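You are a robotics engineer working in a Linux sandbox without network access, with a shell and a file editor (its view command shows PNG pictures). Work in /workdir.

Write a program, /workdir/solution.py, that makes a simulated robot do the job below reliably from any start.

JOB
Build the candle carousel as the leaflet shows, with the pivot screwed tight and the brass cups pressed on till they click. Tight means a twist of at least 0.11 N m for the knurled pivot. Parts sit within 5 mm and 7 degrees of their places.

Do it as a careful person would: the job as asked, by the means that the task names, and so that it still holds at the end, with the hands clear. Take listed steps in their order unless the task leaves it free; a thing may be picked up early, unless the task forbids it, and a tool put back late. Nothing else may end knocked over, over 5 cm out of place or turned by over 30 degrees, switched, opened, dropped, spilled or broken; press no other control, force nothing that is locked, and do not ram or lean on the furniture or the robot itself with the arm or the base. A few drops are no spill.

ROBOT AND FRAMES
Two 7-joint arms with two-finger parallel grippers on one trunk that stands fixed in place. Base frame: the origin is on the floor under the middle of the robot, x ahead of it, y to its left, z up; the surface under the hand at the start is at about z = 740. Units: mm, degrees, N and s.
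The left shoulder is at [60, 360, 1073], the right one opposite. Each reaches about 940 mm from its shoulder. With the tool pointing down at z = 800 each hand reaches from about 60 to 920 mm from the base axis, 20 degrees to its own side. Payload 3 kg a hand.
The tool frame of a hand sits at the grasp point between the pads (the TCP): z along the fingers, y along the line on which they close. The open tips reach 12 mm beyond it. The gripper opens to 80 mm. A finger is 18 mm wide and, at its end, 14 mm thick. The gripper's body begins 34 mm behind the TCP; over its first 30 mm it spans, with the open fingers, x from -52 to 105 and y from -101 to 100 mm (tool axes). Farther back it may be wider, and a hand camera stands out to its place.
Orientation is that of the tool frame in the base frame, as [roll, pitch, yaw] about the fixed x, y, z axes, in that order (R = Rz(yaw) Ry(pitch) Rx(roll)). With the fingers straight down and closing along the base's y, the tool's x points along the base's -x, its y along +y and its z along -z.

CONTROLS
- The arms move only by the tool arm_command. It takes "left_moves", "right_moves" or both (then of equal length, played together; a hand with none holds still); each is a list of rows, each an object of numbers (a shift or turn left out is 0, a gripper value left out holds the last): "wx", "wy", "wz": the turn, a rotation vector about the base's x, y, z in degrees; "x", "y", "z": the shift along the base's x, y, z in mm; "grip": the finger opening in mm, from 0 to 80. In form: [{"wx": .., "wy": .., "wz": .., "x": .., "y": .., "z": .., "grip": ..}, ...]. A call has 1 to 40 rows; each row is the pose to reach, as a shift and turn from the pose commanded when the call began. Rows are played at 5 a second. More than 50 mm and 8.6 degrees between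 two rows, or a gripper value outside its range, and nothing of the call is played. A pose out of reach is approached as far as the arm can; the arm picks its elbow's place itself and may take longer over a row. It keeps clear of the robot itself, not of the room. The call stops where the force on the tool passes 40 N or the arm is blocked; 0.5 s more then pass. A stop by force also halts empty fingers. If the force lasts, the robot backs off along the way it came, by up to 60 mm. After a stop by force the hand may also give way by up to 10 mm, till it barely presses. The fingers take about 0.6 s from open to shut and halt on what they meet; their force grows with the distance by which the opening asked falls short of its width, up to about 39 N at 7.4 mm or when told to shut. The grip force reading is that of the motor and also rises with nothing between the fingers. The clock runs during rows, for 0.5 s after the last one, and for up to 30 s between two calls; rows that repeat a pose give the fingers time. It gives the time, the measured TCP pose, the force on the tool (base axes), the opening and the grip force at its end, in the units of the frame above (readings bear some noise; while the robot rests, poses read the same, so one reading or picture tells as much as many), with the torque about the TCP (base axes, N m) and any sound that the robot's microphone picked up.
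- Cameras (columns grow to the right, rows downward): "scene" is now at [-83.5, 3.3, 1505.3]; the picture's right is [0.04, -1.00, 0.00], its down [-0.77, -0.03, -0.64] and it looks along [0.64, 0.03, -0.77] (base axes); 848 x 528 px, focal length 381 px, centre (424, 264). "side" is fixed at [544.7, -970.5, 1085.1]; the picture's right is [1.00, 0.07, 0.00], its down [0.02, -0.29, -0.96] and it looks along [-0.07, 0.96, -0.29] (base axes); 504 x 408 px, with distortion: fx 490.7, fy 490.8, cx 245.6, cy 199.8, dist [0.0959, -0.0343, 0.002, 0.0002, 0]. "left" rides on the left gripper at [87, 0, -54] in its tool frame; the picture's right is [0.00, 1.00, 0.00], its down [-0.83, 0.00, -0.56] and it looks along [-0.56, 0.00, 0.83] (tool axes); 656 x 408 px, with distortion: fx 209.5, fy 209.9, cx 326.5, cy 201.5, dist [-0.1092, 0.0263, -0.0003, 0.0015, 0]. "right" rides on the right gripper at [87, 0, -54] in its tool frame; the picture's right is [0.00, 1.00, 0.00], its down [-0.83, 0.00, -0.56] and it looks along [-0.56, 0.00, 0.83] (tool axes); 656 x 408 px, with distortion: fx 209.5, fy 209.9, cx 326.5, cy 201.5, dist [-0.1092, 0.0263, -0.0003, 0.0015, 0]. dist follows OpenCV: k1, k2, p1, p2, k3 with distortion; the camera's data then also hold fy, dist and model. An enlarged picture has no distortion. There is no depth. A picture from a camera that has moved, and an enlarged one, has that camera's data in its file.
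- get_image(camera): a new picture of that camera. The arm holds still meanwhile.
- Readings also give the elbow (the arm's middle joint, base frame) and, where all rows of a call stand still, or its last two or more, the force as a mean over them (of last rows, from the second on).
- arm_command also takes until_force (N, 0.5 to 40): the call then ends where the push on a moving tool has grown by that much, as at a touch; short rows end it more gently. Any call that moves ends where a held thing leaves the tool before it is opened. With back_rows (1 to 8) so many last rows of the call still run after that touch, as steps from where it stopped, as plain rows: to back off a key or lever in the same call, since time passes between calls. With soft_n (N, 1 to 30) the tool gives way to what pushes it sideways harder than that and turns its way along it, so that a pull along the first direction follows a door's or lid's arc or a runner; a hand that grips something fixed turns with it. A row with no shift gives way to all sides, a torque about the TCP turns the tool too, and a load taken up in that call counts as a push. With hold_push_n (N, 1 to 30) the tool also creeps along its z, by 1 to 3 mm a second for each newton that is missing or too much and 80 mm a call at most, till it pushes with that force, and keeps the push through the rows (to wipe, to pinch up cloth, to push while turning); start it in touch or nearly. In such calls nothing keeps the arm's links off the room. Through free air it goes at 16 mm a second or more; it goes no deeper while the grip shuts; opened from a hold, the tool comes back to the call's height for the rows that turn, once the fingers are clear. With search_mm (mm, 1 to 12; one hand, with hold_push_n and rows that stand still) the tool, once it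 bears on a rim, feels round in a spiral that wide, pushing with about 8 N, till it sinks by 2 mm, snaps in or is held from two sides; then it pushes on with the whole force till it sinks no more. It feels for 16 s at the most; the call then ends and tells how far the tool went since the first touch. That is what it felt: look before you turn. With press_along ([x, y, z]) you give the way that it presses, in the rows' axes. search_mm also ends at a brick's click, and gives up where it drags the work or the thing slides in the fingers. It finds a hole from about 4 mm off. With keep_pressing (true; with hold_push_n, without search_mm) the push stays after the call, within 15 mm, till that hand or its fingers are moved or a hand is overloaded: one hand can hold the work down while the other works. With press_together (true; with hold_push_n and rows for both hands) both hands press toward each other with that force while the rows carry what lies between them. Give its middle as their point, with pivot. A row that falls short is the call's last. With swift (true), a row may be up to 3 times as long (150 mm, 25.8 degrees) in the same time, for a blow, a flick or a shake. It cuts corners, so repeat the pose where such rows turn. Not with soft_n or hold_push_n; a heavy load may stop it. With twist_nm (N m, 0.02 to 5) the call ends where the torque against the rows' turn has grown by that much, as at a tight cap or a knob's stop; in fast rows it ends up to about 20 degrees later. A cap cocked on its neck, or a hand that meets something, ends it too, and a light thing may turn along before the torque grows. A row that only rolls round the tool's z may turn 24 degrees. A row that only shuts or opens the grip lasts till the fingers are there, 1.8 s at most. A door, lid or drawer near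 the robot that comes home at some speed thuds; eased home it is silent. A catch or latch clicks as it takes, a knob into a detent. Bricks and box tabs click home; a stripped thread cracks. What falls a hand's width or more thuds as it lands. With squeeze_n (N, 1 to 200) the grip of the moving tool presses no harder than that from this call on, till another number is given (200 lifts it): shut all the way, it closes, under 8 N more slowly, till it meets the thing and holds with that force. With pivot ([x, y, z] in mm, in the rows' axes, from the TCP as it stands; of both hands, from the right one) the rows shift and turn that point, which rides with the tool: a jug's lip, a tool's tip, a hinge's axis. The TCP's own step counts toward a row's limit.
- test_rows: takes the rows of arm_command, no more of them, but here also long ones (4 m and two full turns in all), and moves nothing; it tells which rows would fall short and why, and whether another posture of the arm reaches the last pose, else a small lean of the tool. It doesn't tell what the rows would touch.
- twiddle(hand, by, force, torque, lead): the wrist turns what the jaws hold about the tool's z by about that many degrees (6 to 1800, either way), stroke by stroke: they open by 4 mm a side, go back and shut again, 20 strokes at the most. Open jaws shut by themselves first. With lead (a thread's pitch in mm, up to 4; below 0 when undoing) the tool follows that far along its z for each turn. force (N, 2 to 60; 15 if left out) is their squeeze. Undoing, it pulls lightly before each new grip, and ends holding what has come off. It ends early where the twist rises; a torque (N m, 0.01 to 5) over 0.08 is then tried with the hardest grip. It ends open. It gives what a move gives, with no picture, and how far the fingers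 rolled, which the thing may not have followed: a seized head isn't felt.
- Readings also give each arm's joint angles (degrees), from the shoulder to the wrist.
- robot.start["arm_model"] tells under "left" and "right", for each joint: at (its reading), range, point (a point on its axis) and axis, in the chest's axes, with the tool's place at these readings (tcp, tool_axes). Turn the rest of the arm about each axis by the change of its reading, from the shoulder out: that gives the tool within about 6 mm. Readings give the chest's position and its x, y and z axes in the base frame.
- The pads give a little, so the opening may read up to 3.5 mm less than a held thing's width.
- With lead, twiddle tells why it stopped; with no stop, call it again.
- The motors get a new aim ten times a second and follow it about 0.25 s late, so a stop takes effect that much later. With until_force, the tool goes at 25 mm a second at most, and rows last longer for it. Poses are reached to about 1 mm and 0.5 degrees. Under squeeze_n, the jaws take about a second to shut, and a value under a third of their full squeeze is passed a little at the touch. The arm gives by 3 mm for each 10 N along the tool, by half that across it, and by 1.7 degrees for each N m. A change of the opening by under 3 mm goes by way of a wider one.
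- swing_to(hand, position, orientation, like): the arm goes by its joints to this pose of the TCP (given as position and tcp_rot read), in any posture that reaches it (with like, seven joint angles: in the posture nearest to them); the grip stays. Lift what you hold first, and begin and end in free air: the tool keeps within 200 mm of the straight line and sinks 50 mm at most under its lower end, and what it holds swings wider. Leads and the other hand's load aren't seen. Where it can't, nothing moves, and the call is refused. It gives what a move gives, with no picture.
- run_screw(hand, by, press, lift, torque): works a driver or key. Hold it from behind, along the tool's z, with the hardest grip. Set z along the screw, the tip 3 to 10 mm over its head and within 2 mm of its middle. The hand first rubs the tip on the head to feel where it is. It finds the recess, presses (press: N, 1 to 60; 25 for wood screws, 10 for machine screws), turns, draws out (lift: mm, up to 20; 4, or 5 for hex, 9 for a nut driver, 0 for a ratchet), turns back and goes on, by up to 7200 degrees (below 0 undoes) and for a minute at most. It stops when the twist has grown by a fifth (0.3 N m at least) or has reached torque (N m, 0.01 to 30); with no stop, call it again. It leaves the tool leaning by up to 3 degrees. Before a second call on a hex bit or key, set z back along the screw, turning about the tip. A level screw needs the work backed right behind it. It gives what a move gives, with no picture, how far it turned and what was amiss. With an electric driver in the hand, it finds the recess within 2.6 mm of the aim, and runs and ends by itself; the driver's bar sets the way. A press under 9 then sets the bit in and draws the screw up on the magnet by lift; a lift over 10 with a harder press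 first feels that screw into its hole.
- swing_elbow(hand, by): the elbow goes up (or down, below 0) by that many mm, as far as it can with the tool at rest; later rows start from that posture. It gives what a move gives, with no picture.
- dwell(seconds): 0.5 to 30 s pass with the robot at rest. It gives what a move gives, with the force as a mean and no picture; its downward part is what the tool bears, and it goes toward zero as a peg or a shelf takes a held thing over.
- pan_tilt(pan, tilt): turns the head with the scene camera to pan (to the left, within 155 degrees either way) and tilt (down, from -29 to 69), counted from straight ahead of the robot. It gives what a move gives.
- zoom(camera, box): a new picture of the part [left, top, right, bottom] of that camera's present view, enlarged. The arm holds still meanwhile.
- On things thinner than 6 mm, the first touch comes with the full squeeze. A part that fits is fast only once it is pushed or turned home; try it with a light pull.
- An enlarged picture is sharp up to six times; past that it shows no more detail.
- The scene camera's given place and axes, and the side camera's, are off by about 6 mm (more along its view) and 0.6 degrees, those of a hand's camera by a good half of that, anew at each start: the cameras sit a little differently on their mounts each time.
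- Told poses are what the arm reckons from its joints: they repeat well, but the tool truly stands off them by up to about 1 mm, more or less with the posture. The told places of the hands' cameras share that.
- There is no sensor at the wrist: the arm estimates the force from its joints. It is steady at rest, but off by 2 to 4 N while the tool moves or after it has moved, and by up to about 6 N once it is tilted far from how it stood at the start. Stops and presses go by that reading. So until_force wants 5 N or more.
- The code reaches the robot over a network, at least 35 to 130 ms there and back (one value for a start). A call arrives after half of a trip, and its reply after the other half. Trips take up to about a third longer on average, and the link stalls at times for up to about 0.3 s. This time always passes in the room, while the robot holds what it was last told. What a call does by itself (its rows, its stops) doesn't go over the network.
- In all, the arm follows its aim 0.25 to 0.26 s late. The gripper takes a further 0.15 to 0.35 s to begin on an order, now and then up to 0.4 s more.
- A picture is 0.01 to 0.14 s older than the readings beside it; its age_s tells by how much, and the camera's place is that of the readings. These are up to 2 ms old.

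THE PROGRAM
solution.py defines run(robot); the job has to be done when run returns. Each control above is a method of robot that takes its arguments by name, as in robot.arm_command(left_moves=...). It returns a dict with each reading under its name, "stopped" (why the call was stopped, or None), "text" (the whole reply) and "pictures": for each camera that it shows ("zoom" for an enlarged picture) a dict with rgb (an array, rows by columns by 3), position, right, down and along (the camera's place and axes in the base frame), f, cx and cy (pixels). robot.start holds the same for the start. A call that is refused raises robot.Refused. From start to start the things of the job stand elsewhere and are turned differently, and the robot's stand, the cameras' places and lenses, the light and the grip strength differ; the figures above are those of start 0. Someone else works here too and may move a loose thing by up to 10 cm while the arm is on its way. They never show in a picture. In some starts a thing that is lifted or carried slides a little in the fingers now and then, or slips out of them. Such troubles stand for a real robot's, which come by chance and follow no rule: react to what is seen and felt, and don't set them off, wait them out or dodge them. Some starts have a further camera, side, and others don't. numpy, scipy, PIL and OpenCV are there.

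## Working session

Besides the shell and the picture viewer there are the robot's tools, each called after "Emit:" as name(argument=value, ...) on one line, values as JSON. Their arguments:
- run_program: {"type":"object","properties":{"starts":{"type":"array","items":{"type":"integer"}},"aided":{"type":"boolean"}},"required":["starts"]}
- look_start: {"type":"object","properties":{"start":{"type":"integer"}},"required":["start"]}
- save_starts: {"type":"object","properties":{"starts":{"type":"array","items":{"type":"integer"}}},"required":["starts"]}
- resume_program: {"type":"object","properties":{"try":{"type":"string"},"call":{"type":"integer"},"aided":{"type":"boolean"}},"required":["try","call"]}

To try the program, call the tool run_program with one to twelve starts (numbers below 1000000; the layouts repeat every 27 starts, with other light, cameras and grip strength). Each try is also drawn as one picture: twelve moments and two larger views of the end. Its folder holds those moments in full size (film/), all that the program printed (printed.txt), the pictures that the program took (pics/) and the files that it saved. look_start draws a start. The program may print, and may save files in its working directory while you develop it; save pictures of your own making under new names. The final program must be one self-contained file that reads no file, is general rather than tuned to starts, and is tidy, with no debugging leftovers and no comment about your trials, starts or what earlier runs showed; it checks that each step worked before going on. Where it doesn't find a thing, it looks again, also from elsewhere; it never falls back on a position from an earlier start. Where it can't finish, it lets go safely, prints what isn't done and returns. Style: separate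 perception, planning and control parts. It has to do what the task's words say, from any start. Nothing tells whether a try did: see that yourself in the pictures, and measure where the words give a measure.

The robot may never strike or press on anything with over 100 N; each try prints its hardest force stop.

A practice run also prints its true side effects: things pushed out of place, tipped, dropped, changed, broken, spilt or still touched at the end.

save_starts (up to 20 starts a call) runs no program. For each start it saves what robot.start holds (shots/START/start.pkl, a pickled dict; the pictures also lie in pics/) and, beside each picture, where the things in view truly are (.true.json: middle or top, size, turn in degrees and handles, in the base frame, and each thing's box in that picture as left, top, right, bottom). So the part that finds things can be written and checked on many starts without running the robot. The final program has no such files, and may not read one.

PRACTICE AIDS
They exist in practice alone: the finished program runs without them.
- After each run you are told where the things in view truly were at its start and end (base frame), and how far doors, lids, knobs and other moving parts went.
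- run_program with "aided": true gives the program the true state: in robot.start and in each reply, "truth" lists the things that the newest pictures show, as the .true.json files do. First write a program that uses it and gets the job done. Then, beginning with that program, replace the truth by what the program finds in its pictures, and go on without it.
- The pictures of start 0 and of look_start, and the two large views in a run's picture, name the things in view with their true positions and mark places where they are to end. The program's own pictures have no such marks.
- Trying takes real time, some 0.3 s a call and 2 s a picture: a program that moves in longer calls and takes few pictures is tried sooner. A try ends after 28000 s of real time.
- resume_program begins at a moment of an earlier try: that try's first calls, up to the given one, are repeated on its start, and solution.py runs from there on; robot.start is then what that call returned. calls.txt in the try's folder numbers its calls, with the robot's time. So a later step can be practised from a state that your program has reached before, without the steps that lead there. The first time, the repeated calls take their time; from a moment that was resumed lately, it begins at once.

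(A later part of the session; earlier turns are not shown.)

```bash
cd /workdir/dev; cat src/i_job.py
```

```text
# ======================================================================================
# The job
# ======================================================================================

THREAD_START = 4.0    # how high the pivot stands on the stud before it is screwed down
JERK = 7.0            # how far the knob is twisted at a time
FREE_AIR = 1100.0     # the height from which an arm may swing freely
NUDGES = [(0, 0), (0, 0), (1.2, 0), (-1.2, 0), (0, 1.2), (0, -1.2), (2.4, 0), (-2.4, 0)]


class Builder:
    """Builds the carousel step by step."""

    def __init__(self, robot):
        self.rig = Rig(robot)
        self.arms = list(self.rig.arms.values())
        self.eyes = self.scene = self.planner = None
        self.bound_for_seat = False   # else the part in hand is to be laid down and taken anew
        self.tight = False

    # ---- the leaflet's steps

    def build(self):
        self.prepare()
        self.fill(PIVOT)
        self.persist(self.run_pivot_down)
        self.persist(self.tighten_pivot)
        for kind in (CUP, TEALIGHT, TURNTABLE, CACTUS, HUB, VANE):
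            self.fill(kind)
        for kind in self.audit():
            self.fill(kind)

    def undone(self):
        if not self.scene:
            return ["the whole carousel"]
        counts = {kind.name: len(self.scene.free_seats(kind)) for kind in KINDS}
        return [f"{count} x {name}" for name, count in counts.items() if count] + ["tightening the pivot"] * (not self.tight)

    def persist(self, step, tries=5):
        """Does a step, and after a mishap does it again."""
        for left in reversed(range(tries)):
            try:
                return step()
            except Mishap as mishap:
                if not left:
                    raise
                print(f"trying again: {mishap}")

    def prepare(self):
        """Clears the view, finds the base, tunes the cameras on it and takes stock of the parts."""
        for arm in self.arms:
            arm.glide(shift(max(0, arm.rest[2, 3] - 150 - arm.aim[2, 3]) * Z) @ arm.aim, grip=80)
            arm.play(sweep(arm, arm.aim, arm.rest))
        self.eyes = Eyes(self.rig)
        self.scene = self.eyes.scene
        self.planner = Planner(self.arms, self.scene)
        for arm in self.arms:
            heights = iter(range(200, 300, 20))
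            self.persist(lambda: self.calibrate(arm, next(heights)))
            self.park(arm)
        self.eyes.calibrate_head()
        self.eyes.find_leaflet()
        self.search(KINDS)

    def calibrate(self, arm, height):
        self.view_from_above(arm, self.scene.base.pose[:3, 3], height)
        self.eyes.calibrate_hand(arm)

    def fill(self, kind):
        """Brings a part of this kind to each of its seats."""
        for _ in range(4 * len(self.scene.seats_of(kind)) + 6):
            if not self.scene.free_seats(kind):
                return
            self.persist(lambda: self.move_part(kind), 8)
        raise Mishap(f"not every {kind.name} could be brought to its seat")

    def audit(self):
        """Looks the carousel over with each hand. Returns the kinds of the parts that have left their seats."""
        scene = self.scene
        unseen = [seat for seat in scene.seats if seat.shape in (TEALIGHT, CACTUS, VANE)]
        for arm, side in itertools.product(sorted(self.arms, key=lambda arm: arm.pose[2, 3]), (0, 100, -100)):
            if unseen:
                with contextlib.suppress(Mishap):
                    self.view_from_above(arm, scene.base.centre + side * Y, 290)
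                    self.eyes.measure_holders(arm, scene.seats_of(HUB)[0])
                    unseen = [seat for seat in unseen if not self.eyes.confirm(arm.side, seat)]
        for seat in unseen:
            seat.filled = False
        return list(dict.fromkeys(seat.shape for seat in unseen))

    def move_part(self, kind):
        """Makes one move toward seating a part of this kind."""
        arm = next((arm for arm in self.arms if arm.load), None) or self.fetch(kind)
        if not arm:
            return
        self.check_load(arm)
        self.eyes.measure_load(arm)
        put = self.planner.unloading(arm, self.bound_for_seat)
        if not put:
            self.planner.daring = min(self.planner.daring + 1, 3)
            raise Mishap(f"there is no place for the {arm.load.shape.name} as it is held")
        with self.watching(put.pose):
            (self.insert if isinstance(put.body, Seat) else self.lay_down)(arm, put)
        self.planner.daring = 0

    @contextlib.contextmanager
    def watching(self, pose):
        """Makes the planner shun a pose of the tool if the work there goes wrong."""
        try:
            yield
        except Mishap:
            self.planner.shunned.append(pose)
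            raise

    # ---- getting about

    def travel(self, arm, goal, opening=None, rest=3):
        """Takes the hand over everything to a pose, with the other arm out of the way."""
        for other in self.arms:
            if other is not arm or arm.stalled:
                self.park(other)
        self.follow_route(arm, goal, opening, rest)

    def follow_route(self, arm, goal, opening=None, rest=0):
        rows = self.planner.route(arm, goal, opening or arm.opening)
        if not rows:
            raise Mishap(f"the {arm.side} hand has no free way")
        # The arm sets its elbow for a whole call at once, and far out if the hand is to lean steeply in it.
        for _, leg in itertools.groupby(rows + [goal] * rest, key=lambda pose: pose[2, 2] > -0.6):
            arm.play(list(leg), opening)
        if rest:
            arm.settle()

    def park(self, arm):
        """Takes an arm to its place of rest; by its joints if it is wound up, once it is above everything."""
        if max(gap(arm.aim, arm.rest)) > 5:
            try:
                self.follow_route(arm, arm.rest)
            except Mishap:
                if arm.pose[2, 3] < FREE_AIR:
                    with contextlib.suppress(Mishap):
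                        arm.glide(shift((FREE_AIR - arm.aim[2, 3]) * Z) @ arm.aim, 100)
            if arm.stalled or arm.askew:
                arm.straighten()

    def view_from_above(self, arm, point, height):
        """Holds the hand's camera over a point, looking out from the shoulder."""
        shoulder = arm.kinematics.shoulder
        bearing, distance = heading(point - shoulder), norm((point - shoulder)[:2])
        place = moved(turn(bearing * Z), (np.clip(distance - 20, 260, 720), 0, 0)) + (*shoulder[:2], point[2] + height)
        self.travel(arm, pinch(place, bearing), 80, rest=4)

    def search(self, kinds):
        """Looks for missing parts: with the scene camera, then with the hands over each part of the table."""
        for arm in self.arms:
            self.park(arm)
        for cell in (*self.eyes.survey()[:4], *self.eyes.cells()):
            if all(self.scene.missing(kind) <= 0 for kind in kinds):
                return
            arm = min(self.arms, key=lambda arm: norm(arm.kinematics.shoulder - cell))
            with contextlib.suppress(Mishap):
                self.view_from_above(arm, cell, 280)
                self.eyes.inspect(arm.side, cell, 0.75 * Eyes.CELL)

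    # ---- taking a part

    def fetch(self, kind):
        """Takes a loose part of this kind, or one that is in the way, after a last look from close by.

        Returns the arm that holds it, or None if the missing parts turn out to be on their seats.
        """
        scene, planner, studied = self.scene, self.planner, None
        if not scene.loose_of(kind):
            self.search([kind])
        for _ in range(8):
            scene.seat_strays()
            studied = studied if studied in scene.loose else None
            parts = [studied] if studied else scene.loose_of(kind)
            if not scene.free_seats(kind):
                return None
            if not parts:
                raise Mishap(f"no {kind.name} is to be seen")
            if kind is CACTUS and not studied:
                self.offer_hole(parts)
            move = planner.next_move(parts, kind) or planner.daring > 1 and planner.clearing_move(parts)
            if not move:
                planner.daring = min(planner.daring + 1, 3)
                self.look_closer(parts)
                break
            arm, pick = move.arm, move.pick
            distance, angle = gap(arm.aim, backed(pick.pose))
            with self.watching(pick.pose):
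                if studied and distance < 35 and angle < 25:
                    self.take(move)
                    return arm
                self.travel(arm, backed(pick.pose), pick.opening)
            studied = self.find_again(arm, pick.body)
        raise Mishap(f"no {kind.name} can be grasped")

    def find_again(self, arm, part):
        """The part as the hand's camera shows it now, there or close by; or None."""
        place = part.centre
        for radius in (75, 150):
            self.eyes.inspect(arm.side, place, radius)
            near = [other for other in self.scene.loose_of(part.shape) if norm(other.centre - place) < 25]
            if near:
                part = min(near, key=lambda other: norm(other.centre - place))
                self.eyes.study(arm.side, part)
                return part
        return None

    def look_closer(self, parts):
        """Looks afresh at parts for which no grasp was found."""
        for part in parts:
            arm = min(self.arms, key=lambda arm: norm(arm.kinematics.shoulder - part.centre))
            self.view_from_above(arm, part.centre, 170)
            if part in self.scene.loose:
                self.scene.loose.remove(part)
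            self.find_again(arm, part)

    def take(self, move):
        arm, pose, part = move.arm, move.pick.pose, move.pick.body
        kind = part.shape
        try:
            if abs(arm.opening - move.pick.opening) > 2:
                arm.grip(move.pick.opening)
            arm.play(steps(arm.aim, backed(pose, 45), 20, 6) + steps(backed(pose, 45), backed(pose, 22), 12, 6))
            arm.glide(pose, 25, rest=1, until_force=12)
            arm.grip(0, squeeze_n=200)
            arm.load, arm.load_width = Body(kind, inverse(move.grasp.hold)), move.grasp.width
            if not arm.holding:
                raise Mishap(f"the fingers missed the {kind.name}")
        except Mishap:
            self.let_go(arm, move.pick.opening)
            self.find_again(arm, part)
            raise
        self.scene.loose.remove(part)
        self.bound_for_seat = isinstance(move.put.body, Seat)
        arm.play([shift(z * Z) @ pose for z in (3, 8, 15, 24, 35, 45, 45, 45)])

    def check_load(self, arm):
        """If the part has left the fingers, looks where it went."""
        if not arm.holding:
            name, arm.load = arm.load.shape.name, None
            arm.glide(shift(40 * Z) @ arm.aim, rest=4)
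            self.eyes.inspect(arm.side, arm.pose[:3, 3], 150)
            raise Mishap(f"the {name} slipped out of the fingers")

    def let_go(self, arm, opening):
        arm.load = None
        arm.grip(opening)
        arm.play([backed(arm.aim, distance) for distance in (5, 14, 26, 40, HOVER, HOVER, HOVER)])

    # ---- setting a part down

    def lay_down(self, arm, put):
        """Lays the load on a free spot, to be taken again with another grasp or by the other arm."""
        kind = arm.load.shape
        self.travel(arm, shift(30 * Z) @ put.pose, rest=0)
        arm.glide(shift(5 * Z) @ put.pose, 50, until_force=12)
        self.lower(arm, put.pose, (2.5, 0.5, -1), 0.8)
        part = Body(kind, arm.pose @ arm.load.pose)
        self.let_go(arm, put.opening)
        self.scene.loose.append(part)
        self.find_again(arm, part)

    def insert(self, arm, put):
        """Lines the load up with its seat by sight, lowers it by feel, lets go and checks that it sits."""
        seat, kind = put.body, arm.load.shape
        above = shift((kind.depth + 7) * Z)
        seat.offset = seat.place @ shift(THREAD_START * (kind is PIVOT) * Z)
        self.travel(arm, shift((kind.depth + 22) * Z) @ put.pose)
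        for nudge in NUDGES:
            for _ in range(4):
                self.check_load(arm)
                self.eyes.measure_load(arm)
                self.eyes.measure_holders(arm, seat.holder)
                goal = nearest_likeness(seat, arm.pose @ arm.load.pose) @ inverse(arm.load.pose)
                goal = shift(moved(turn(heading(goal[:3, 1]) * Z), (nudge[1], nudge[0], 0))) @ goal
                if max(gap(put.pose, goal)) > 9:
                    raise Mishap(f"the {kind.name} or its seat has moved")
                arm.settle()
                distance, angle = gap(arm.aim, above @ goal)
                arm.glide(above @ goal, 40, rest=2)
                if distance < 3 and angle < 2:
                    break
            if self.push_home(arm, kind, goal):
                break
            arm.glide(above @ goal, 30, rest=2)
        else:
            self.bound_for_seat = False
            raise Mishap(f"the {kind.name} doesn't go onto its seat")
        part = Body(kind, arm.pose @ arm.load.pose)
        self.let_go(arm, put.opening)
        seat.filled = True
        if kind is not CUP and not self.sits(arm, seat):
            seat.filled = False
            self.scene.loose.append(part)
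            self.find_again(arm, part)
            raise Mishap(f"the {kind.name} doesn't sit right")
        print(f"a {kind.name} is in place")

    def sits(self, arm, seat):
        """Whether a part is seen on its seat: from where the hand is, or else from above."""
        self.eyes.measure_holders(arm, seat.holder)
        if self.eyes.confirm(arm.side, seat):
            return True
        self.view_from_above(arm, seat.pose[:3, 3], 200)
        self.eyes.measure_holders(arm, seat.holder)
        return self.eyes.confirm(arm.side, seat)

    def push_home(self, arm, kind, goal):
        """Lowers the load onto its seat. Returns whether it was felt to stop there; for a cup, whether it clicked."""
        if kind is CUP:
            return self.lower(arm, goal, [kind.depth + 1, *np.arange(3, -11, -2.0)], 11, "snap")
        self.lower(arm, goal, [kind.depth + 1, kind.depth - 1.5, *np.arange(kind.depth - 4, 2, -7), 1, -1, -2.5, -4], 1.8)
        return abs(arm.pose[2, 3] - goal[2, 3]) < 2.3

    @staticmethod
    def lower(arm, goal, heights, lag, sound=None):
        """Steps down through heights over a goal till the arm is held back by `lag` mm or a sound is heard.

        The push is then eased off. Returns whether the sound was heard.
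        """
        heard = False
        for height in heights:
            text = arm.glide(shift(height * Z) @ goal, 15, rest=1)["text"]
            heard = any(line.startswith("heard") and sound in line for line in text.split("\n") if sound)
            if heard or arm.pose[2, 3] - arm.aim[2, 3] > lag:
                break
        held_back = arm.pose[2, 3] - arm.aim[2, 3]
        if held_back > 0.6:
            arm.glide(shift((held_back - 0.3) * Z) @ arm.aim, 20)
        return heard

    # ---- turning seated parts

    def take_hold(self, seat, grasps, angle):
        """Puts open fingers round a seated part. Returns the arm and as much of the angle as it can turn."""
        for share in (1, 1 / 2, 1 / 4):
            plan = self.planner.turning(seat, grasps, share * angle)
            if plan:
                break
        else:
            raise Mishap(f"no hand can turn the {seat.shape.name}")
        arm, pose = plan
        with self.watching(pose):
            self.travel(arm, backed(pose), grasps[0].width + PICK_GAP)
            before = seat.pose[:3, 3]
            self.eyes.measure_holders(arm, seat)
            pose = shift(seat.pose[:3, 3] - before) @ pose
            arm.glide(backed(pose, 45), 60)
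            arm.glide(pose, 25, rest=1, until_force=12)
        return arm, share * angle

    def run_pivot_down(self):
        """Twirls the pivot by its needle, so lightly that the needle slips once the knob is down."""
        pivot = self.scene.seats_of(PIVOT)[0]
        arm, angle = self.take_hold(pivot, PIVOT.grasps[:1], -240)
        start = arm.aim
        for _ in range(int(np.ceil(5 * 360 / -angle))):
            arm.grip(0, squeeze_n=15)
            arm.circle(start[:3, 3], angle, 20, sink=1)
            arm.grip(PIVOT.grasps[0].width + PICK_GAP)
            arm.circle(start[:3, 3], -angle, 20, sink=-1)
        self.let_go(arm, 40)
        pivot.offset = pivot.place
        if not self.sits(arm, pivot):
            raise Mishap("the pivot hasn't run down its thread")

    def tighten_pivot(self):
        """Twists the knurled knob in jerks till the base is dragged round on its mat or the knurl forces the pads apart.

        Either takes well over the twist asked for, and shows more surely than the wrist's torque does.
        """
        pivot, base = self.scene.seats_of(PIVOT)[0], self.scene.base
        for _ in range(8):
            arm, angle = self.take_hold(pivot, KNOB_GRASPS, -10 * JERK)
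            try:
                arm.grip(0, squeeze_n=200)
                self.eyes.measure_holders(arm, base)
                narrowest = arm.opening
                for _ in range(int(-angle / JERK)):
                    before = base.pose
                    arm.circle(moved(arm.aim, PAD_MIDDLE * Z), -JERK, JERK)
                    self.eyes.measure_holders(arm, base)
                    narrowest = min(narrowest, arm.opening)
                    if heading((inverse(before) @ base.pose)[:3, 0]) < -1.5 or arm.opening > narrowest + 1.3:
                        self.tight = True
                        print("the pivot is tight")
                        return
            finally:
                self.let_go(arm, KNOB_GRASPS[0].width + PICK_GAP)
        raise Mishap("the pivot doesn't get tight")

    def offer_hole(self, parts):
        """Turns the turntable on by a hole if that brings a free one within better reach."""
        turntable = self.scene.seats_of(TURNTABLE)[0]
        left = self.planner.best_spin(parts)[1]
        while left:
            arm, angle = self.take_hold(turntable, PIN_GRASPS, left)
            start = arm.aim
            try:
                arm.grip(0, squeeze_n=20)
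                arm.circle(moved(turntable.pose, 140 * Z), angle, 7)
            finally:
                turntable.offset = turntable.offset @ turn(turn_of(arm.aim @ inverse(start))[2] * Z)
                self.let_go(arm, PIN_GRASPS[0].width + PICK_GAP)
            self.eyes.measure_holders(arm, turntable)
            left -= angle

    # ---- the end

    def withdraw(self):
        """Lays down what a hand still holds and takes both hands clear."""
        for arm in self.arms if self.planner else ():
            with contextlib.suppress(Mishap):
                put = arm.holding and self.planner.unloading(arm, on_seat=False)
                if put:
                    self.lay_down(arm, put)
            with contextlib.suppress(Mishap):
                self.persist(lambda: self.park(arm), 2)


def run(robot):
    builder = Builder(robot)
    try:
        builder.build()
    except Mishap as mishap:
        print(f"giving up: {mishap}")
    builder.withdraw()
    undone = builder.undone()
    print("not done: " + ", ".join(undone) if undone else "the carousel is built")
```

```bash
cd /workdir/dev; cat src/d_scene.py src/g_ctrl.py
```

```text
# ======================================================================================
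# Perception: what is known about the table, and finding things on it
# ======================================================================================

class Seat(Body):
    """The place of one part of the carousel. It rides on its holder."""

    def __init__(self, shape, holder, place):
        self.shape, self.holder, self.place = shape, holder, place
        self.offset, self.filled, self.riders = place, holder is None, []
        if holder:
            holder.riders.append(self)

    @property
    def pose(self):
        return self.holder.pose @ self.offset if self.holder else self.offset

    @pose.setter
    def pose(self, pose):
        self.offset = inverse(self.holder.pose) @ pose if self.holder else pose

    def matches(self, part):
        return norm(part.centre - self.centre) < 3.5 and angle_between(part.pose[:3, 2], self.pose[:3, 2]) < 6

    def fixtures(self):
        """The parts that sit on this one and turn with it."""
        return [rider for rider in self.riders if rider.filled and rider.shape not in (TURNTABLE, HUB)]

    def assembly(self):
        """This part and its fixtures as one body. Only their two lowest pieces are free of play."""
        solids = [Solid(moved(rider.offset, solid.points), solid.stuff if level < 2 else None)
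                  for rider in self.fixtures() for level, solid in enumerate(rider.shape.solids)]
        return Body(Shape(self.shape.name, self.shape.solids + solids, self.shape.marks), self.pose)


def leaflet_seats(base):
    """The carousel as the leaflet shows it, in the order of its steps."""
    cups = [Seat(CUP, base, shift(peg)) for peg in PEGS]
    tealights = [Seat(TEALIGHT, cup, shift(11 * Z)) for cup in cups]
    turntable = Seat(TURNTABLE, base, shift(16 * Z))
    cacti = [Seat(CACTUS, turntable, shift(hole)) for hole in FIGURE_HOLES]
    hub = Seat(HUB, turntable, shift(128 * Z))
    vanes = [Seat(VANE, hub, shift(hole) @ turn(heading(hole) * Z)) for hole in VANE_HOLES]
    return [*cups, Seat(PIVOT, base, np.eye(4)), *tealights, turntable, *cacti, hub, *vanes]


class Scene:
    """The table with the tray, the carousel as far as it is built, and the loose parts."""

    def __init__(self, origin):
        self.base = Seat(BASE, None, origin)
        self.seats = leaflet_seats(self.base)
        self.loose = []
        self.lay_out(origin)

    def lay_out(self, origin):
        """Places the tray and its fittings, given where the base stands on it at first."""
        self.origin = origin
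        self.table, self.tray, self.wall = (Body(shape, origin) for shape in (TABLE, TRAY, WALL))
        self.holders = [Body(RACK, origin)] + [Body(STAND, origin @ shift(place)) for place in STANDS]
        self.homes = [Body(VANE, origin @ shift(hole + 3.5 * Z) @ turn(90 * Z) @ turn(5 * Y)) for hole in RACK_HOLES]
        self.homes += [Body(CACTUS, origin @ shift(place)) for place in STANDS]
        self.leaflet = Body(LEAFLET, origin @ shift((150, 0, -BASE_HEIGHT - TRAY_HEIGHT)))

    def seats_of(self, kind):
        return [seat for seat in self.seats if seat.shape is kind]

    def free_seats(self, kind):
        return [seat for seat in self.seats_of(kind) if not seat.filled]

    def loose_of(self, kind):
        return [part for part in self.loose if part.shape is kind]

    def missing(self, kind):
        """How many parts of a kind are neither built in nor found."""
        return len(self.free_seats(kind)) - len(self.loose_of(kind))

    def parts(self):
        return [seat for seat in self.seats if seat.filled] + self.loose

    def things(self):
        return [self.base, self.leaflet, *self.holders, *self.parts()]

    def obstacles(self, but=()):
        return [body for body in (self.table, self.tray, self.wall, *self.things()) if body not in but]

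    def level(self, points):
        """The height of the table, the tray, the base or the turntable's disc under each point."""
        eye = points[0] + 1e5 * Z
        floors = [self.tray, self.base] + [Body(DISC, seat.pose) for seat in self.seats_of(TURNTABLE) if seat.filled]
        share = np.min([body.entry(eye, points - eye) for body in floors], axis=0)
        return np.maximum(eye[2] + share * (points[:, 2] - eye[2]), self.origin[2, 3] - BASE_HEIGHT - TRAY_HEIGHT)

    def seat_strays(self):
        """Counts parts as built in that are found on a free seat, unless they have to be fastened."""
        for part in [part for part in self.loose if part.shape not in (CUP, PIVOT)]:
            for seat in self.free_seats(part.shape):
                if seat.matches(part):
                    seat.filled = True
                    self.loose.remove(part)

    def height(self, body):
        """How far a body floats over what is under it."""
        points = body.points
        return (points[:, 2] - self.level(points)).min()


def spot_base(view):
    """The base's rough place: that of the large walnut disc."""
    level = TABLE_LEVEL + TRAY_HEIGHT + BASE_HEIGHT
    grid = np.stack(np.meshgrid(np.arange(200, 1100, 4.0), np.arange(-500, 500, 4.0), level - 9), -1)[:, :, 0]
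    radius = 4 * np.hypot(*np.mgrid[-36:37, -36:37])
    inside, around = radius < 112, (radius > 114) & (radius < 140)
    score = cv2.filter2D(likeness(view.colours(view.pixels(grid)), "walnut"), -1,
                         inside / inside.sum() - around / around.sum())
    return shift(grid.reshape(-1, 3)[score.argmax()] + 9 * Z)


def match_turn(body, period, views, others=(), stay=2.0):
    """Turns a body about its axis to where the pictures show its pegs or holes.

    A turn by 10 degrees has to bring `stay` mm more of their edges to match, a wider one more still.
    """
    shape, others = body.shape.off_axis(), [other for other in others if other is not body]
    count = int(period * shape.solids[0].radius / 160)
    yaws = np.arange(-count, count) * period / 2 / count
    shares, lengths = np.array([agreement(Body(shape, body.pose @ turn(yaw * Z)), views, others, 1.0) for yaw in yaws]).T
    scores = np.convolve(np.pad(np.maximum(shares - 0.35, 0) * lengths, 1, "wrap"), (0.25, 0.5, 0.25), "valid")
    body.pose = body.pose @ turn(yaws[np.argmax(scores - stay * np.sqrt(abs(yaws) / 10))] * Z)


def colour_balance(view, centre):
    """The gains that give the mat around the base its own colour."""
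    pixels = view.pixels(centre + np.vstack([ring(radius, -BASE_HEIGHT, 60) for radius in (125, 140, 160)]))
    logs = np.log(view.colours(pixels[view.contains(pixels)]) + 6)
    cast = np.median(logs - logs[:, 1:2], axis=0) - (-0.03, 0, 0.05)
    return np.float32(np.exp(-np.clip(cast, -0.15, 0.15)))


def spot_leaflet(view, origin):
    """The leaflet's rough pose: a white border that stands against the green table top."""
    up = unit((140, 0, 262))
    border = [(y * Y, -up) for y in range(-200, 201, 25)]
    border += [(side * 210 * Y + rise * up, side * Y) for side in (1, -1) for rise in range(15, 130, 16)]
    points = np.array([[point + step * outward for point, outward in border] for step in (-5, 9)])
    mint = cv2.GaussianBlur(likeness(view.rgb, "mint"), (0, 0), 1.5)
    places = np.array(list(itertools.product(range(110, 360, 5), range(-360, 361, 8), [-BASE_HEIGHT - TRAY_HEIGHT])))
    best = []
    for yaw in range(-36, 37, 2):
        pixels = view.pixels(moved(origin, places[:, None, None] + moved(turn(yaw * Z), points)))
        pixels = np.clip(pixels.round().astype(int), 0, view.size - 1)
        inside, outside = mint[pixels[..., 1], pixels[..., 0]].transpose(1, 0, 2)
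        score = (outside - 1.5 * inside).mean(1)
        best.append((score.max(), origin @ shift(places[score.argmax()]) @ turn(yaw * Z)))
    return max(best, key=lambda entry: entry[0])[1]


class Finder:
    """Explains the coloured blobs of one picture, within a radius of a point, by loose parts."""
    BLOBS = {  # the gaps that are closed and the strips that are dropped (half their width), the least area, the height
        "pine": (1, 6, 1500, 0), "walnut": (4, 6, 500, 0), "brass": (2, 3.5, 120, 10), "green": (1, 2, 80, 50),
        "pink": (1, 1.2, 70, 15)}

    def __init__(self, scene, view, centre, radius):
        self.scene, self.view, self.centre, self.radius = scene, view, centre, radius
        self.small = view.shrunk(min(1.0, 1.1 / view.scale(centre)))
        self.scale = self.small.scale(centre)
        self.likes = {colour: likeness(self.small.rgb, colour) for colour in self.BLOBS}
        ringed = cv2.morphologyEx(self.likes["brass"], cv2.MORPH_CLOSE, np.ones((int(40 * self.scale),) * 2))
        glare = (self.small.rgb[..., :2].min(-1) > 205) & ~self.mask(scene.holders, 3)   # a lamp, mirrored in a cup
        self.likes["brass"][glare] = ringed[glare]

    def covers(self, body):
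        return norm((body.centre - self.centre)[:2]) < self.radius and self.view.contains(self.view.pixels(body.points)).all()

    def mask(self, bodies, grow=0.0):
        polygons = [polygon for body in bodies for polygon in self.small.polygons(body)]
        return painted(polygons, self.small.size, grow=grow * self.scale)

    def unexplained(self, colour):
        """Where the picture shows no known thing that could be taken for this colour."""
        scene = self.scene
        alike = [part for part in scene.parts() if part.shape.colour == colour or colour not in ("green", "pink")]
        alike += [scene.base] * (colour in ("pine", "walnut"))
        return ~self.mask([scene.leaflet, *self.view.screens, *alike], grow=2)

    def run(self):
        """Checks the known parts, forgets those that are gone and adds new ones."""
        scene, doubtful = self.scene, []
        for part in filter(self.covers, list(scene.loose)):
            pixels = self.view.pixels(moved(part.pose, part.shape.cloud))
            hidden = self.view.depth(self.view.hiding(part, scene.things()), pixels) < self.view.local(part.centre)[2] - 20
            if hidden.mean() < 0.4:
                scene.loose.remove(part)
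                seen = self.refined(Body(part.shape, part.pose), settle=False)
                if self.evidence(seen, 0.7) > 0:
                    part.pose = seen.pose
                    scene.loose.append(part)
                else:
                    doubtful.append(part)
        for colour, blob in self.blobs():
            part = self.explain(blob, colour)
            if part:
                scene.loose.append(part)
        scene.loose += [part for part in doubtful if self.colouring(part) > 0.5]

    def blobs(self):
        """Yields the colour and the mask of each blob that the scene doesn't explain by then, the largest first."""
        region = self.mask([Body(Shape("region", [lathe([(self.radius, 0), (self.radius, 25)])]), shift(self.centre))])
        for colour, (gaps, strips, area, height) in self.BLOBS.items():
            untried = self.mask([Body(TABLE, shift(z * Z) @ self.scene.origin) for z in (0, height)])
            for _ in range(16):
                blobs = np.uint8((self.likes[colour] > 0.5) & self.unexplained(colour) & untried)
                blobs = cv2.morphologyEx(blobs, cv2.MORPH_CLOSE, disc(gaps * self.scale))
                count, labels = cv2.connectedComponents(cv2.morphologyEx(blobs, cv2.MORPH_OPEN, disc(strips * self.scale)))
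                sizes = np.bincount(labels[region], minlength=count)[1:]
                if count < 2 or sizes.max() < area * self.scale ** 2:
                    break
                blob, known = labels == sizes.argmax() + 1, set(self.scene.loose)
                yield colour, blob
                if known.issuperset(self.scene.loose):
                    untried &= ~blob

    def place_of(self, blob):
        return self.small.on_level(np.argwhere(blob).mean(0)[::-1], self.centre[2] + 15)

    def explain(self, blob, colour):
        """The part that best accounts for a blob, or None."""
        free, tries = self.unexplained(colour), {}
        for kind in (kind for kind in KINDS if kind.colour == colour):
            for home in self.scene.homes:
                if home.shape is kind and blob[self.small.patch(home, self.small.size)].sum() > 20:
                    body = self.refined(Body(kind, home.pose), settle=False)
                    tries[body] = 1.1 * self.evidence(body, 0.5)
            tries.update({body: self.evidence(body, 0.5) for body in map(self.refined, self.guesses(kind, blob, free))})
        best = max(tries, key=tries.get, default=None)
        if best and best.shape is not VANE:
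            tries.update({body: self.evidence(body, 0.5) for body in map(self.refined, self.look_alikes(best))})
            best = max(tries, key=tries.get)
        return best if tries.get(best) and self.covers(best) else None

    def look_alikes(self, body):
        """Poses of a round part that have nearly the same outline."""
        ray, axis = unit(body.centre - self.view.eye), body.pose[:3, 2]
        mirrored = axis - 2 * (axis @ ray) * ray
        return [Body(body.shape, turn(swing(axis, other), body.centre) @ body.pose)
                for other in (mirrored, -mirrored, -axis, axis + 1.01 * Z)]

    def guesses(self, kind, blob, free):
        """Poses in which a part's coloured patch covers the blob and its edges about match."""
        small = self.small
        left, top, width, height = cv2.boundingRect(np.uint8(blob))
        spot = self.place_of(blob)
        middle = small.pixels(spot)
        half = int(kind.radius * small.scale(spot) * 1.5) + 8
        votes = np.pad(np.float32((2 * self.likes[kind.colour] - 1) * free), half)
        votes = votes[top:top + height + 2 * half, left:left + width + 2 * half]
        found, others = [], self.scene.things()
        for roll, pitch, likely in kind.rests:
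            lying = turn(pitch * Y) @ turn(roll * X) @ shift(-kind.centre)
            level = self.scene.level(spot[None])[0] - moved(lying, kind.points)[:, 2].min()
            matches = []
            for yaw in range(0, 360, 15) if roll % 180 or kind is VANE else [0]:
                body = Body(kind, shift(small.on_level(middle, level)) @ turn(yaw * Z) @ lying)
                polygons = small.polygons(body, kind.colour)
                if not polygons:
                    continue
                corners = np.vstack(polygons)
                corner = np.floor(corners.min(0)) - 5
                size = np.minimum(np.ptp(corners, axis=0).astype(int) + 12, 2 * half)
                template = np.float32(2 * small.patch(body, size, corner)) - painted(polygons, size, corner, 4)
                skip = half - size // 2 - np.minimum(size // 4, half - size // 2)
                window = votes[skip[1]:len(votes) - skip[1], skip[0]:votes.shape[1] - skip[0]]
                _, score, _, at = cv2.minMaxLoc(cv2.matchTemplate(window, template, cv2.TM_CCORR))
                place = small.on_level(middle + at + skip + (left, top) - half - corner, level)
                body.pose = shift(place - body.centre) @ body.pose
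                matches.append((score / abs(template).sum(), body))
            least = max([0.35] + [score for score, _ in matches]) - 0.2
            matches = [(score + agreement(body, [small], others, 1.5)[0], body, likely)
                       for score, body in matches if score > least]
            found += sorted(matches, key=lambda match: -match[0])[:3]
        found.sort(key=lambda match: -match[0])
        return [body for rank, (_, body, likely) in enumerate(found) if rank < 7 or likely == 1]

    def refined(self, body, settle=True):
        """Fits a guess to the edges. One picture tells little about its range, so it is set on the ground."""
        views, others = [self.view], self.scene.things()
        fit([body], views, 5, [doubt((8, 8, 2), 10)], others)
        if settle:
            ray = unit(body.centre - self.view.eye)
            body.pose = shift(ray / max(-ray[2], 0.4) * np.clip(self.scene.height(body), -20, 10)) @ body.pose
            if body.shape in (HUB, TURNTABLE):
                match_turn(body, body.shape.repeat, views, others)
            fit([body], views, 1.5, [doubt((8, 8, 2), 10)], others)
        return body

    def evidence(self, body, least):
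        """How much of the picture speaks for a body; nothing if under `least` of its edges show."""
        share, length = agreement(body, [self.view], self.scene.things())
        lean = angle_between(body.pose[:3, 2], Z)
        likely = min(body.shape.rests, key=lambda rest: abs(np.hypot(*rest[:2]) - lean))[2]
        if share < least + (1 - likely) * (0.85 - least):
            return 0
        colouring = self.colouring(body)
        return likely * (share - 0.4) * np.sqrt(length) * colouring * (colouring > 0.5)

    def colouring(self, body):
        """The share of a body's coloured patch that has its colour; nothing if other things account for the patch."""
        colour = body.shape.colour
        whole = self.small.patch(body, self.small.size)
        patch = whole & self.unexplained(colour)
        return self.likes[colour][patch].mean() if patch.sum() > 0.4 * whole.sum() else 0
# ======================================================================================
# Control: the arms and the cameras
# ======================================================================================

SIDES = "left", "right"
ROW_SECONDS = 0.2


class Mishap(Exception):
    """A step didn't go as planned; it may be tried again."""


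class Arm:
    """One arm: its readings, the pose that it was last told, its load and its moves."""

    def __init__(self, rig, side):
        self.rig, self.side = rig, side
        reading = rig.reading
        chest = frame(np.array(reading["chest axes"]).T, reading["chest position"])
        self.kinematics = Kinematics(reading["arm_model"][side], chest)
        self.rest = shift(self.kinematics.shoulder + (320, 0, 170)) @ DOWN
        self.aim = self.pose
        self.stalled = False   # a move has fallen short since the arm was last straightened
        self.load = None   # the part between the fingers, with its pose in the tool frame
        self.load_width = 0.0

    @property
    def pose(self):
        return tool_pose(self.rig.reading, self.side)

    @property
    def opening(self):
        return self.rig.reading[self.side + "_grip_width"]

    @property
    def joints(self):
        return np.array(self.rig.reading[self.side + "_joint angles"])

    @property
    def holding(self):
        return self.load is not None and abs(self.opening - self.load_width) < 4

    @property
    def askew(self):
        """Whether the elbow has strayed far from the top, where the planner expects it."""
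        usual = self.kinematics.inverse([self.aim])[0]
        elbows = self.kinematics.forward(np.vstack([usual, self.joints]))[1][:, 3]
        return norm(elbows[0] - elbows[1]) > 75 or abs(self.joints[2]) > 60

    def bodies(self):
        """The hand and the limbs, as they hide things from a camera."""
        spine = self.kinematics.spine(self.joints[None])[0]
        return [Body(hand_shape(round(self.opening)), self.pose)] + [
            Body(LIMB, shift(a) @ turn(swing(Z, b - a))) for a, b in zip(spine, spine[1:])]

    def rows(self, poses, grip):
        rows = []
        for pose in poses:
            values = np.r_[pose[:3, 3] - self.aim[:3, 3], turn_of(pose @ inverse(self.aim))]
            rows.append(dict(zip(("x", "y", "z", "wx", "wy", "wz"), values.round(3).tolist())))
            if grip is not None:
                rows[-1]["grip"] = float(np.clip(grip, 0, 80))
        return {self.side + "_moves": rows}

    def play(self, poses, grip=None, **options):
        """Plays one row for each pose and returns the last reply."""
        for first in range(0, len(poses), 40):
            part = poses[first:first + 40]
            reply = self.rig.call("arm_command", **self.rows(part, grip), **options)
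            if reply["stopped"] or "out of reach" in reply["text"]:
                self.aim, self.stalled = self.pose, "out of reach" in reply["text"]
                raise Mishap(f"the {self.side} arm stopped: {reply['stopped'] or 'out of reach'}")
            self.aim = part[-1]
        return reply

    def glide(self, pose, speed=150, rest=0, **options):
        """Goes straight to a pose at so many mm a second, and stays there for `rest` rows."""
        degrees = min(8.0, 1 + speed / 15)
        return self.play(steps(self.aim, pose, speed * ROW_SECONDS, degrees) + [pose] * rest, **options)

    def settle(self):
        """At rest in free air: counts the next moves from where the tool is, not from where it was sent."""
        self.aim = self.pose

    def straighten(self):
        """Swings the arm into its usual posture at its place of rest."""
        self.rig.call("swing_to", hand=self.side, position=self.rest[:3, 3].tolist(), orientation=[180, 0, 180],
                      like=self.kinematics.inverse([self.rest])[0][0].tolist())
        self.aim, self.stalled = self.pose, False

    def grip(self, opening, **options):
        self.play([self.aim], opening, **options)

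    def circle(self, centre, angle, degrees, sink=0.0):
        """Turns the hand about the upright through a point, by so many degrees a row."""
        shares = np.linspace(0, 1, int(np.ceil(abs(angle) / degrees)) + 1)[1:]
        return self.play([shift(-share * sink * Z) @ turn(share * angle * Z, centre) @ self.aim for share in shares])


class Rig:
    """The robot with its two arms and its cameras."""

    def __init__(self, robot):
        self.robot = robot
        self.reading = {key: value for key, value in robot.start.items() if key != "pictures"}
        self.arms = {side: Arm(self, side) for side in SIDES}
        self.lenses = {name: robot.start["pictures"][name] for name in ("scene", *SIDES)}
        self.mounts = {side: inverse(arm.pose) @ told_pose(self.lenses[side]) for side, arm in self.arms.items()}
        self.corrections = {name: np.eye(4) for name in self.lenses}
        self.balances = {name: np.ones(3) for name in self.lenses}

    def call(self, name, **arguments):
        try:
            reply = getattr(self.robot, name)(**arguments)
        except self.robot.Refused as refusal:
            raise Mishap(f"{name} was refused: {refusal}") from refusal
        self.reading.update({key: value for key, value in reply.items() if key in self.reading})
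        return reply

    def turn_head(self, pan, tilt):
        self.call("pan_tilt", pan=pan, tilt=tilt)
        self.lenses["scene"] = self.call("get_image", camera="scene")["pictures"]["scene"]

    def camera_pose(self, name):
        told = self.arms[name].pose @ self.mounts[name] if name in SIDES else told_pose(self.lenses[name])
        return told @ self.corrections[name]

    def look(self, name, points):
        """An enlarged view that holds the points, as far as the camera faces them."""
        lens = self.lenses[name]
        q = moved(inverse(self.camera_pose(name)), points)
        q[:, 2] = np.maximum(q[:, 2], 0.45 * norm(q[:, :2], axis=1))
        matrix = np.array([[lens["f"], 0, lens["cx"]], [0, lens.get("fy", lens["f"]), lens["cy"]], [0, 0, 1]])
        distortion = np.array(lens.get("dist", np.zeros(5)), float)
        pixels = cv2.projectPoints(q, np.zeros(3), np.zeros(3), matrix, distortion)[0][:, 0]
        size = np.array(lens["rgb"].shape[1::-1])
        low, high = np.clip(pixels.min(0), 0, size), np.clip(pixels.max(0), 0, size)
        half = np.minimum(np.maximum((high - low) / 2 + 7, size / 12), size / 2)
        middle = np.clip((low + high) / 2, half, size - half)
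        reply = self.call("zoom", camera=name, box=np.r_[middle - half, middle + half].round(1).tolist())
        picture = reply["pictures"]["zoom"]
        screens = self.arms[name].bodies()[:1] if name in SIDES else sum((arm.bodies() for arm in self.arms.values()), [])
        if name in SIDES:
            screens[0].shape = Shape("fingers and palm", screens[0].shape.solids[:1 - len(HAND_BODY)])
        return View(picture, Standpoint(self.camera_pose(name)), self.balances[name], screens)
```

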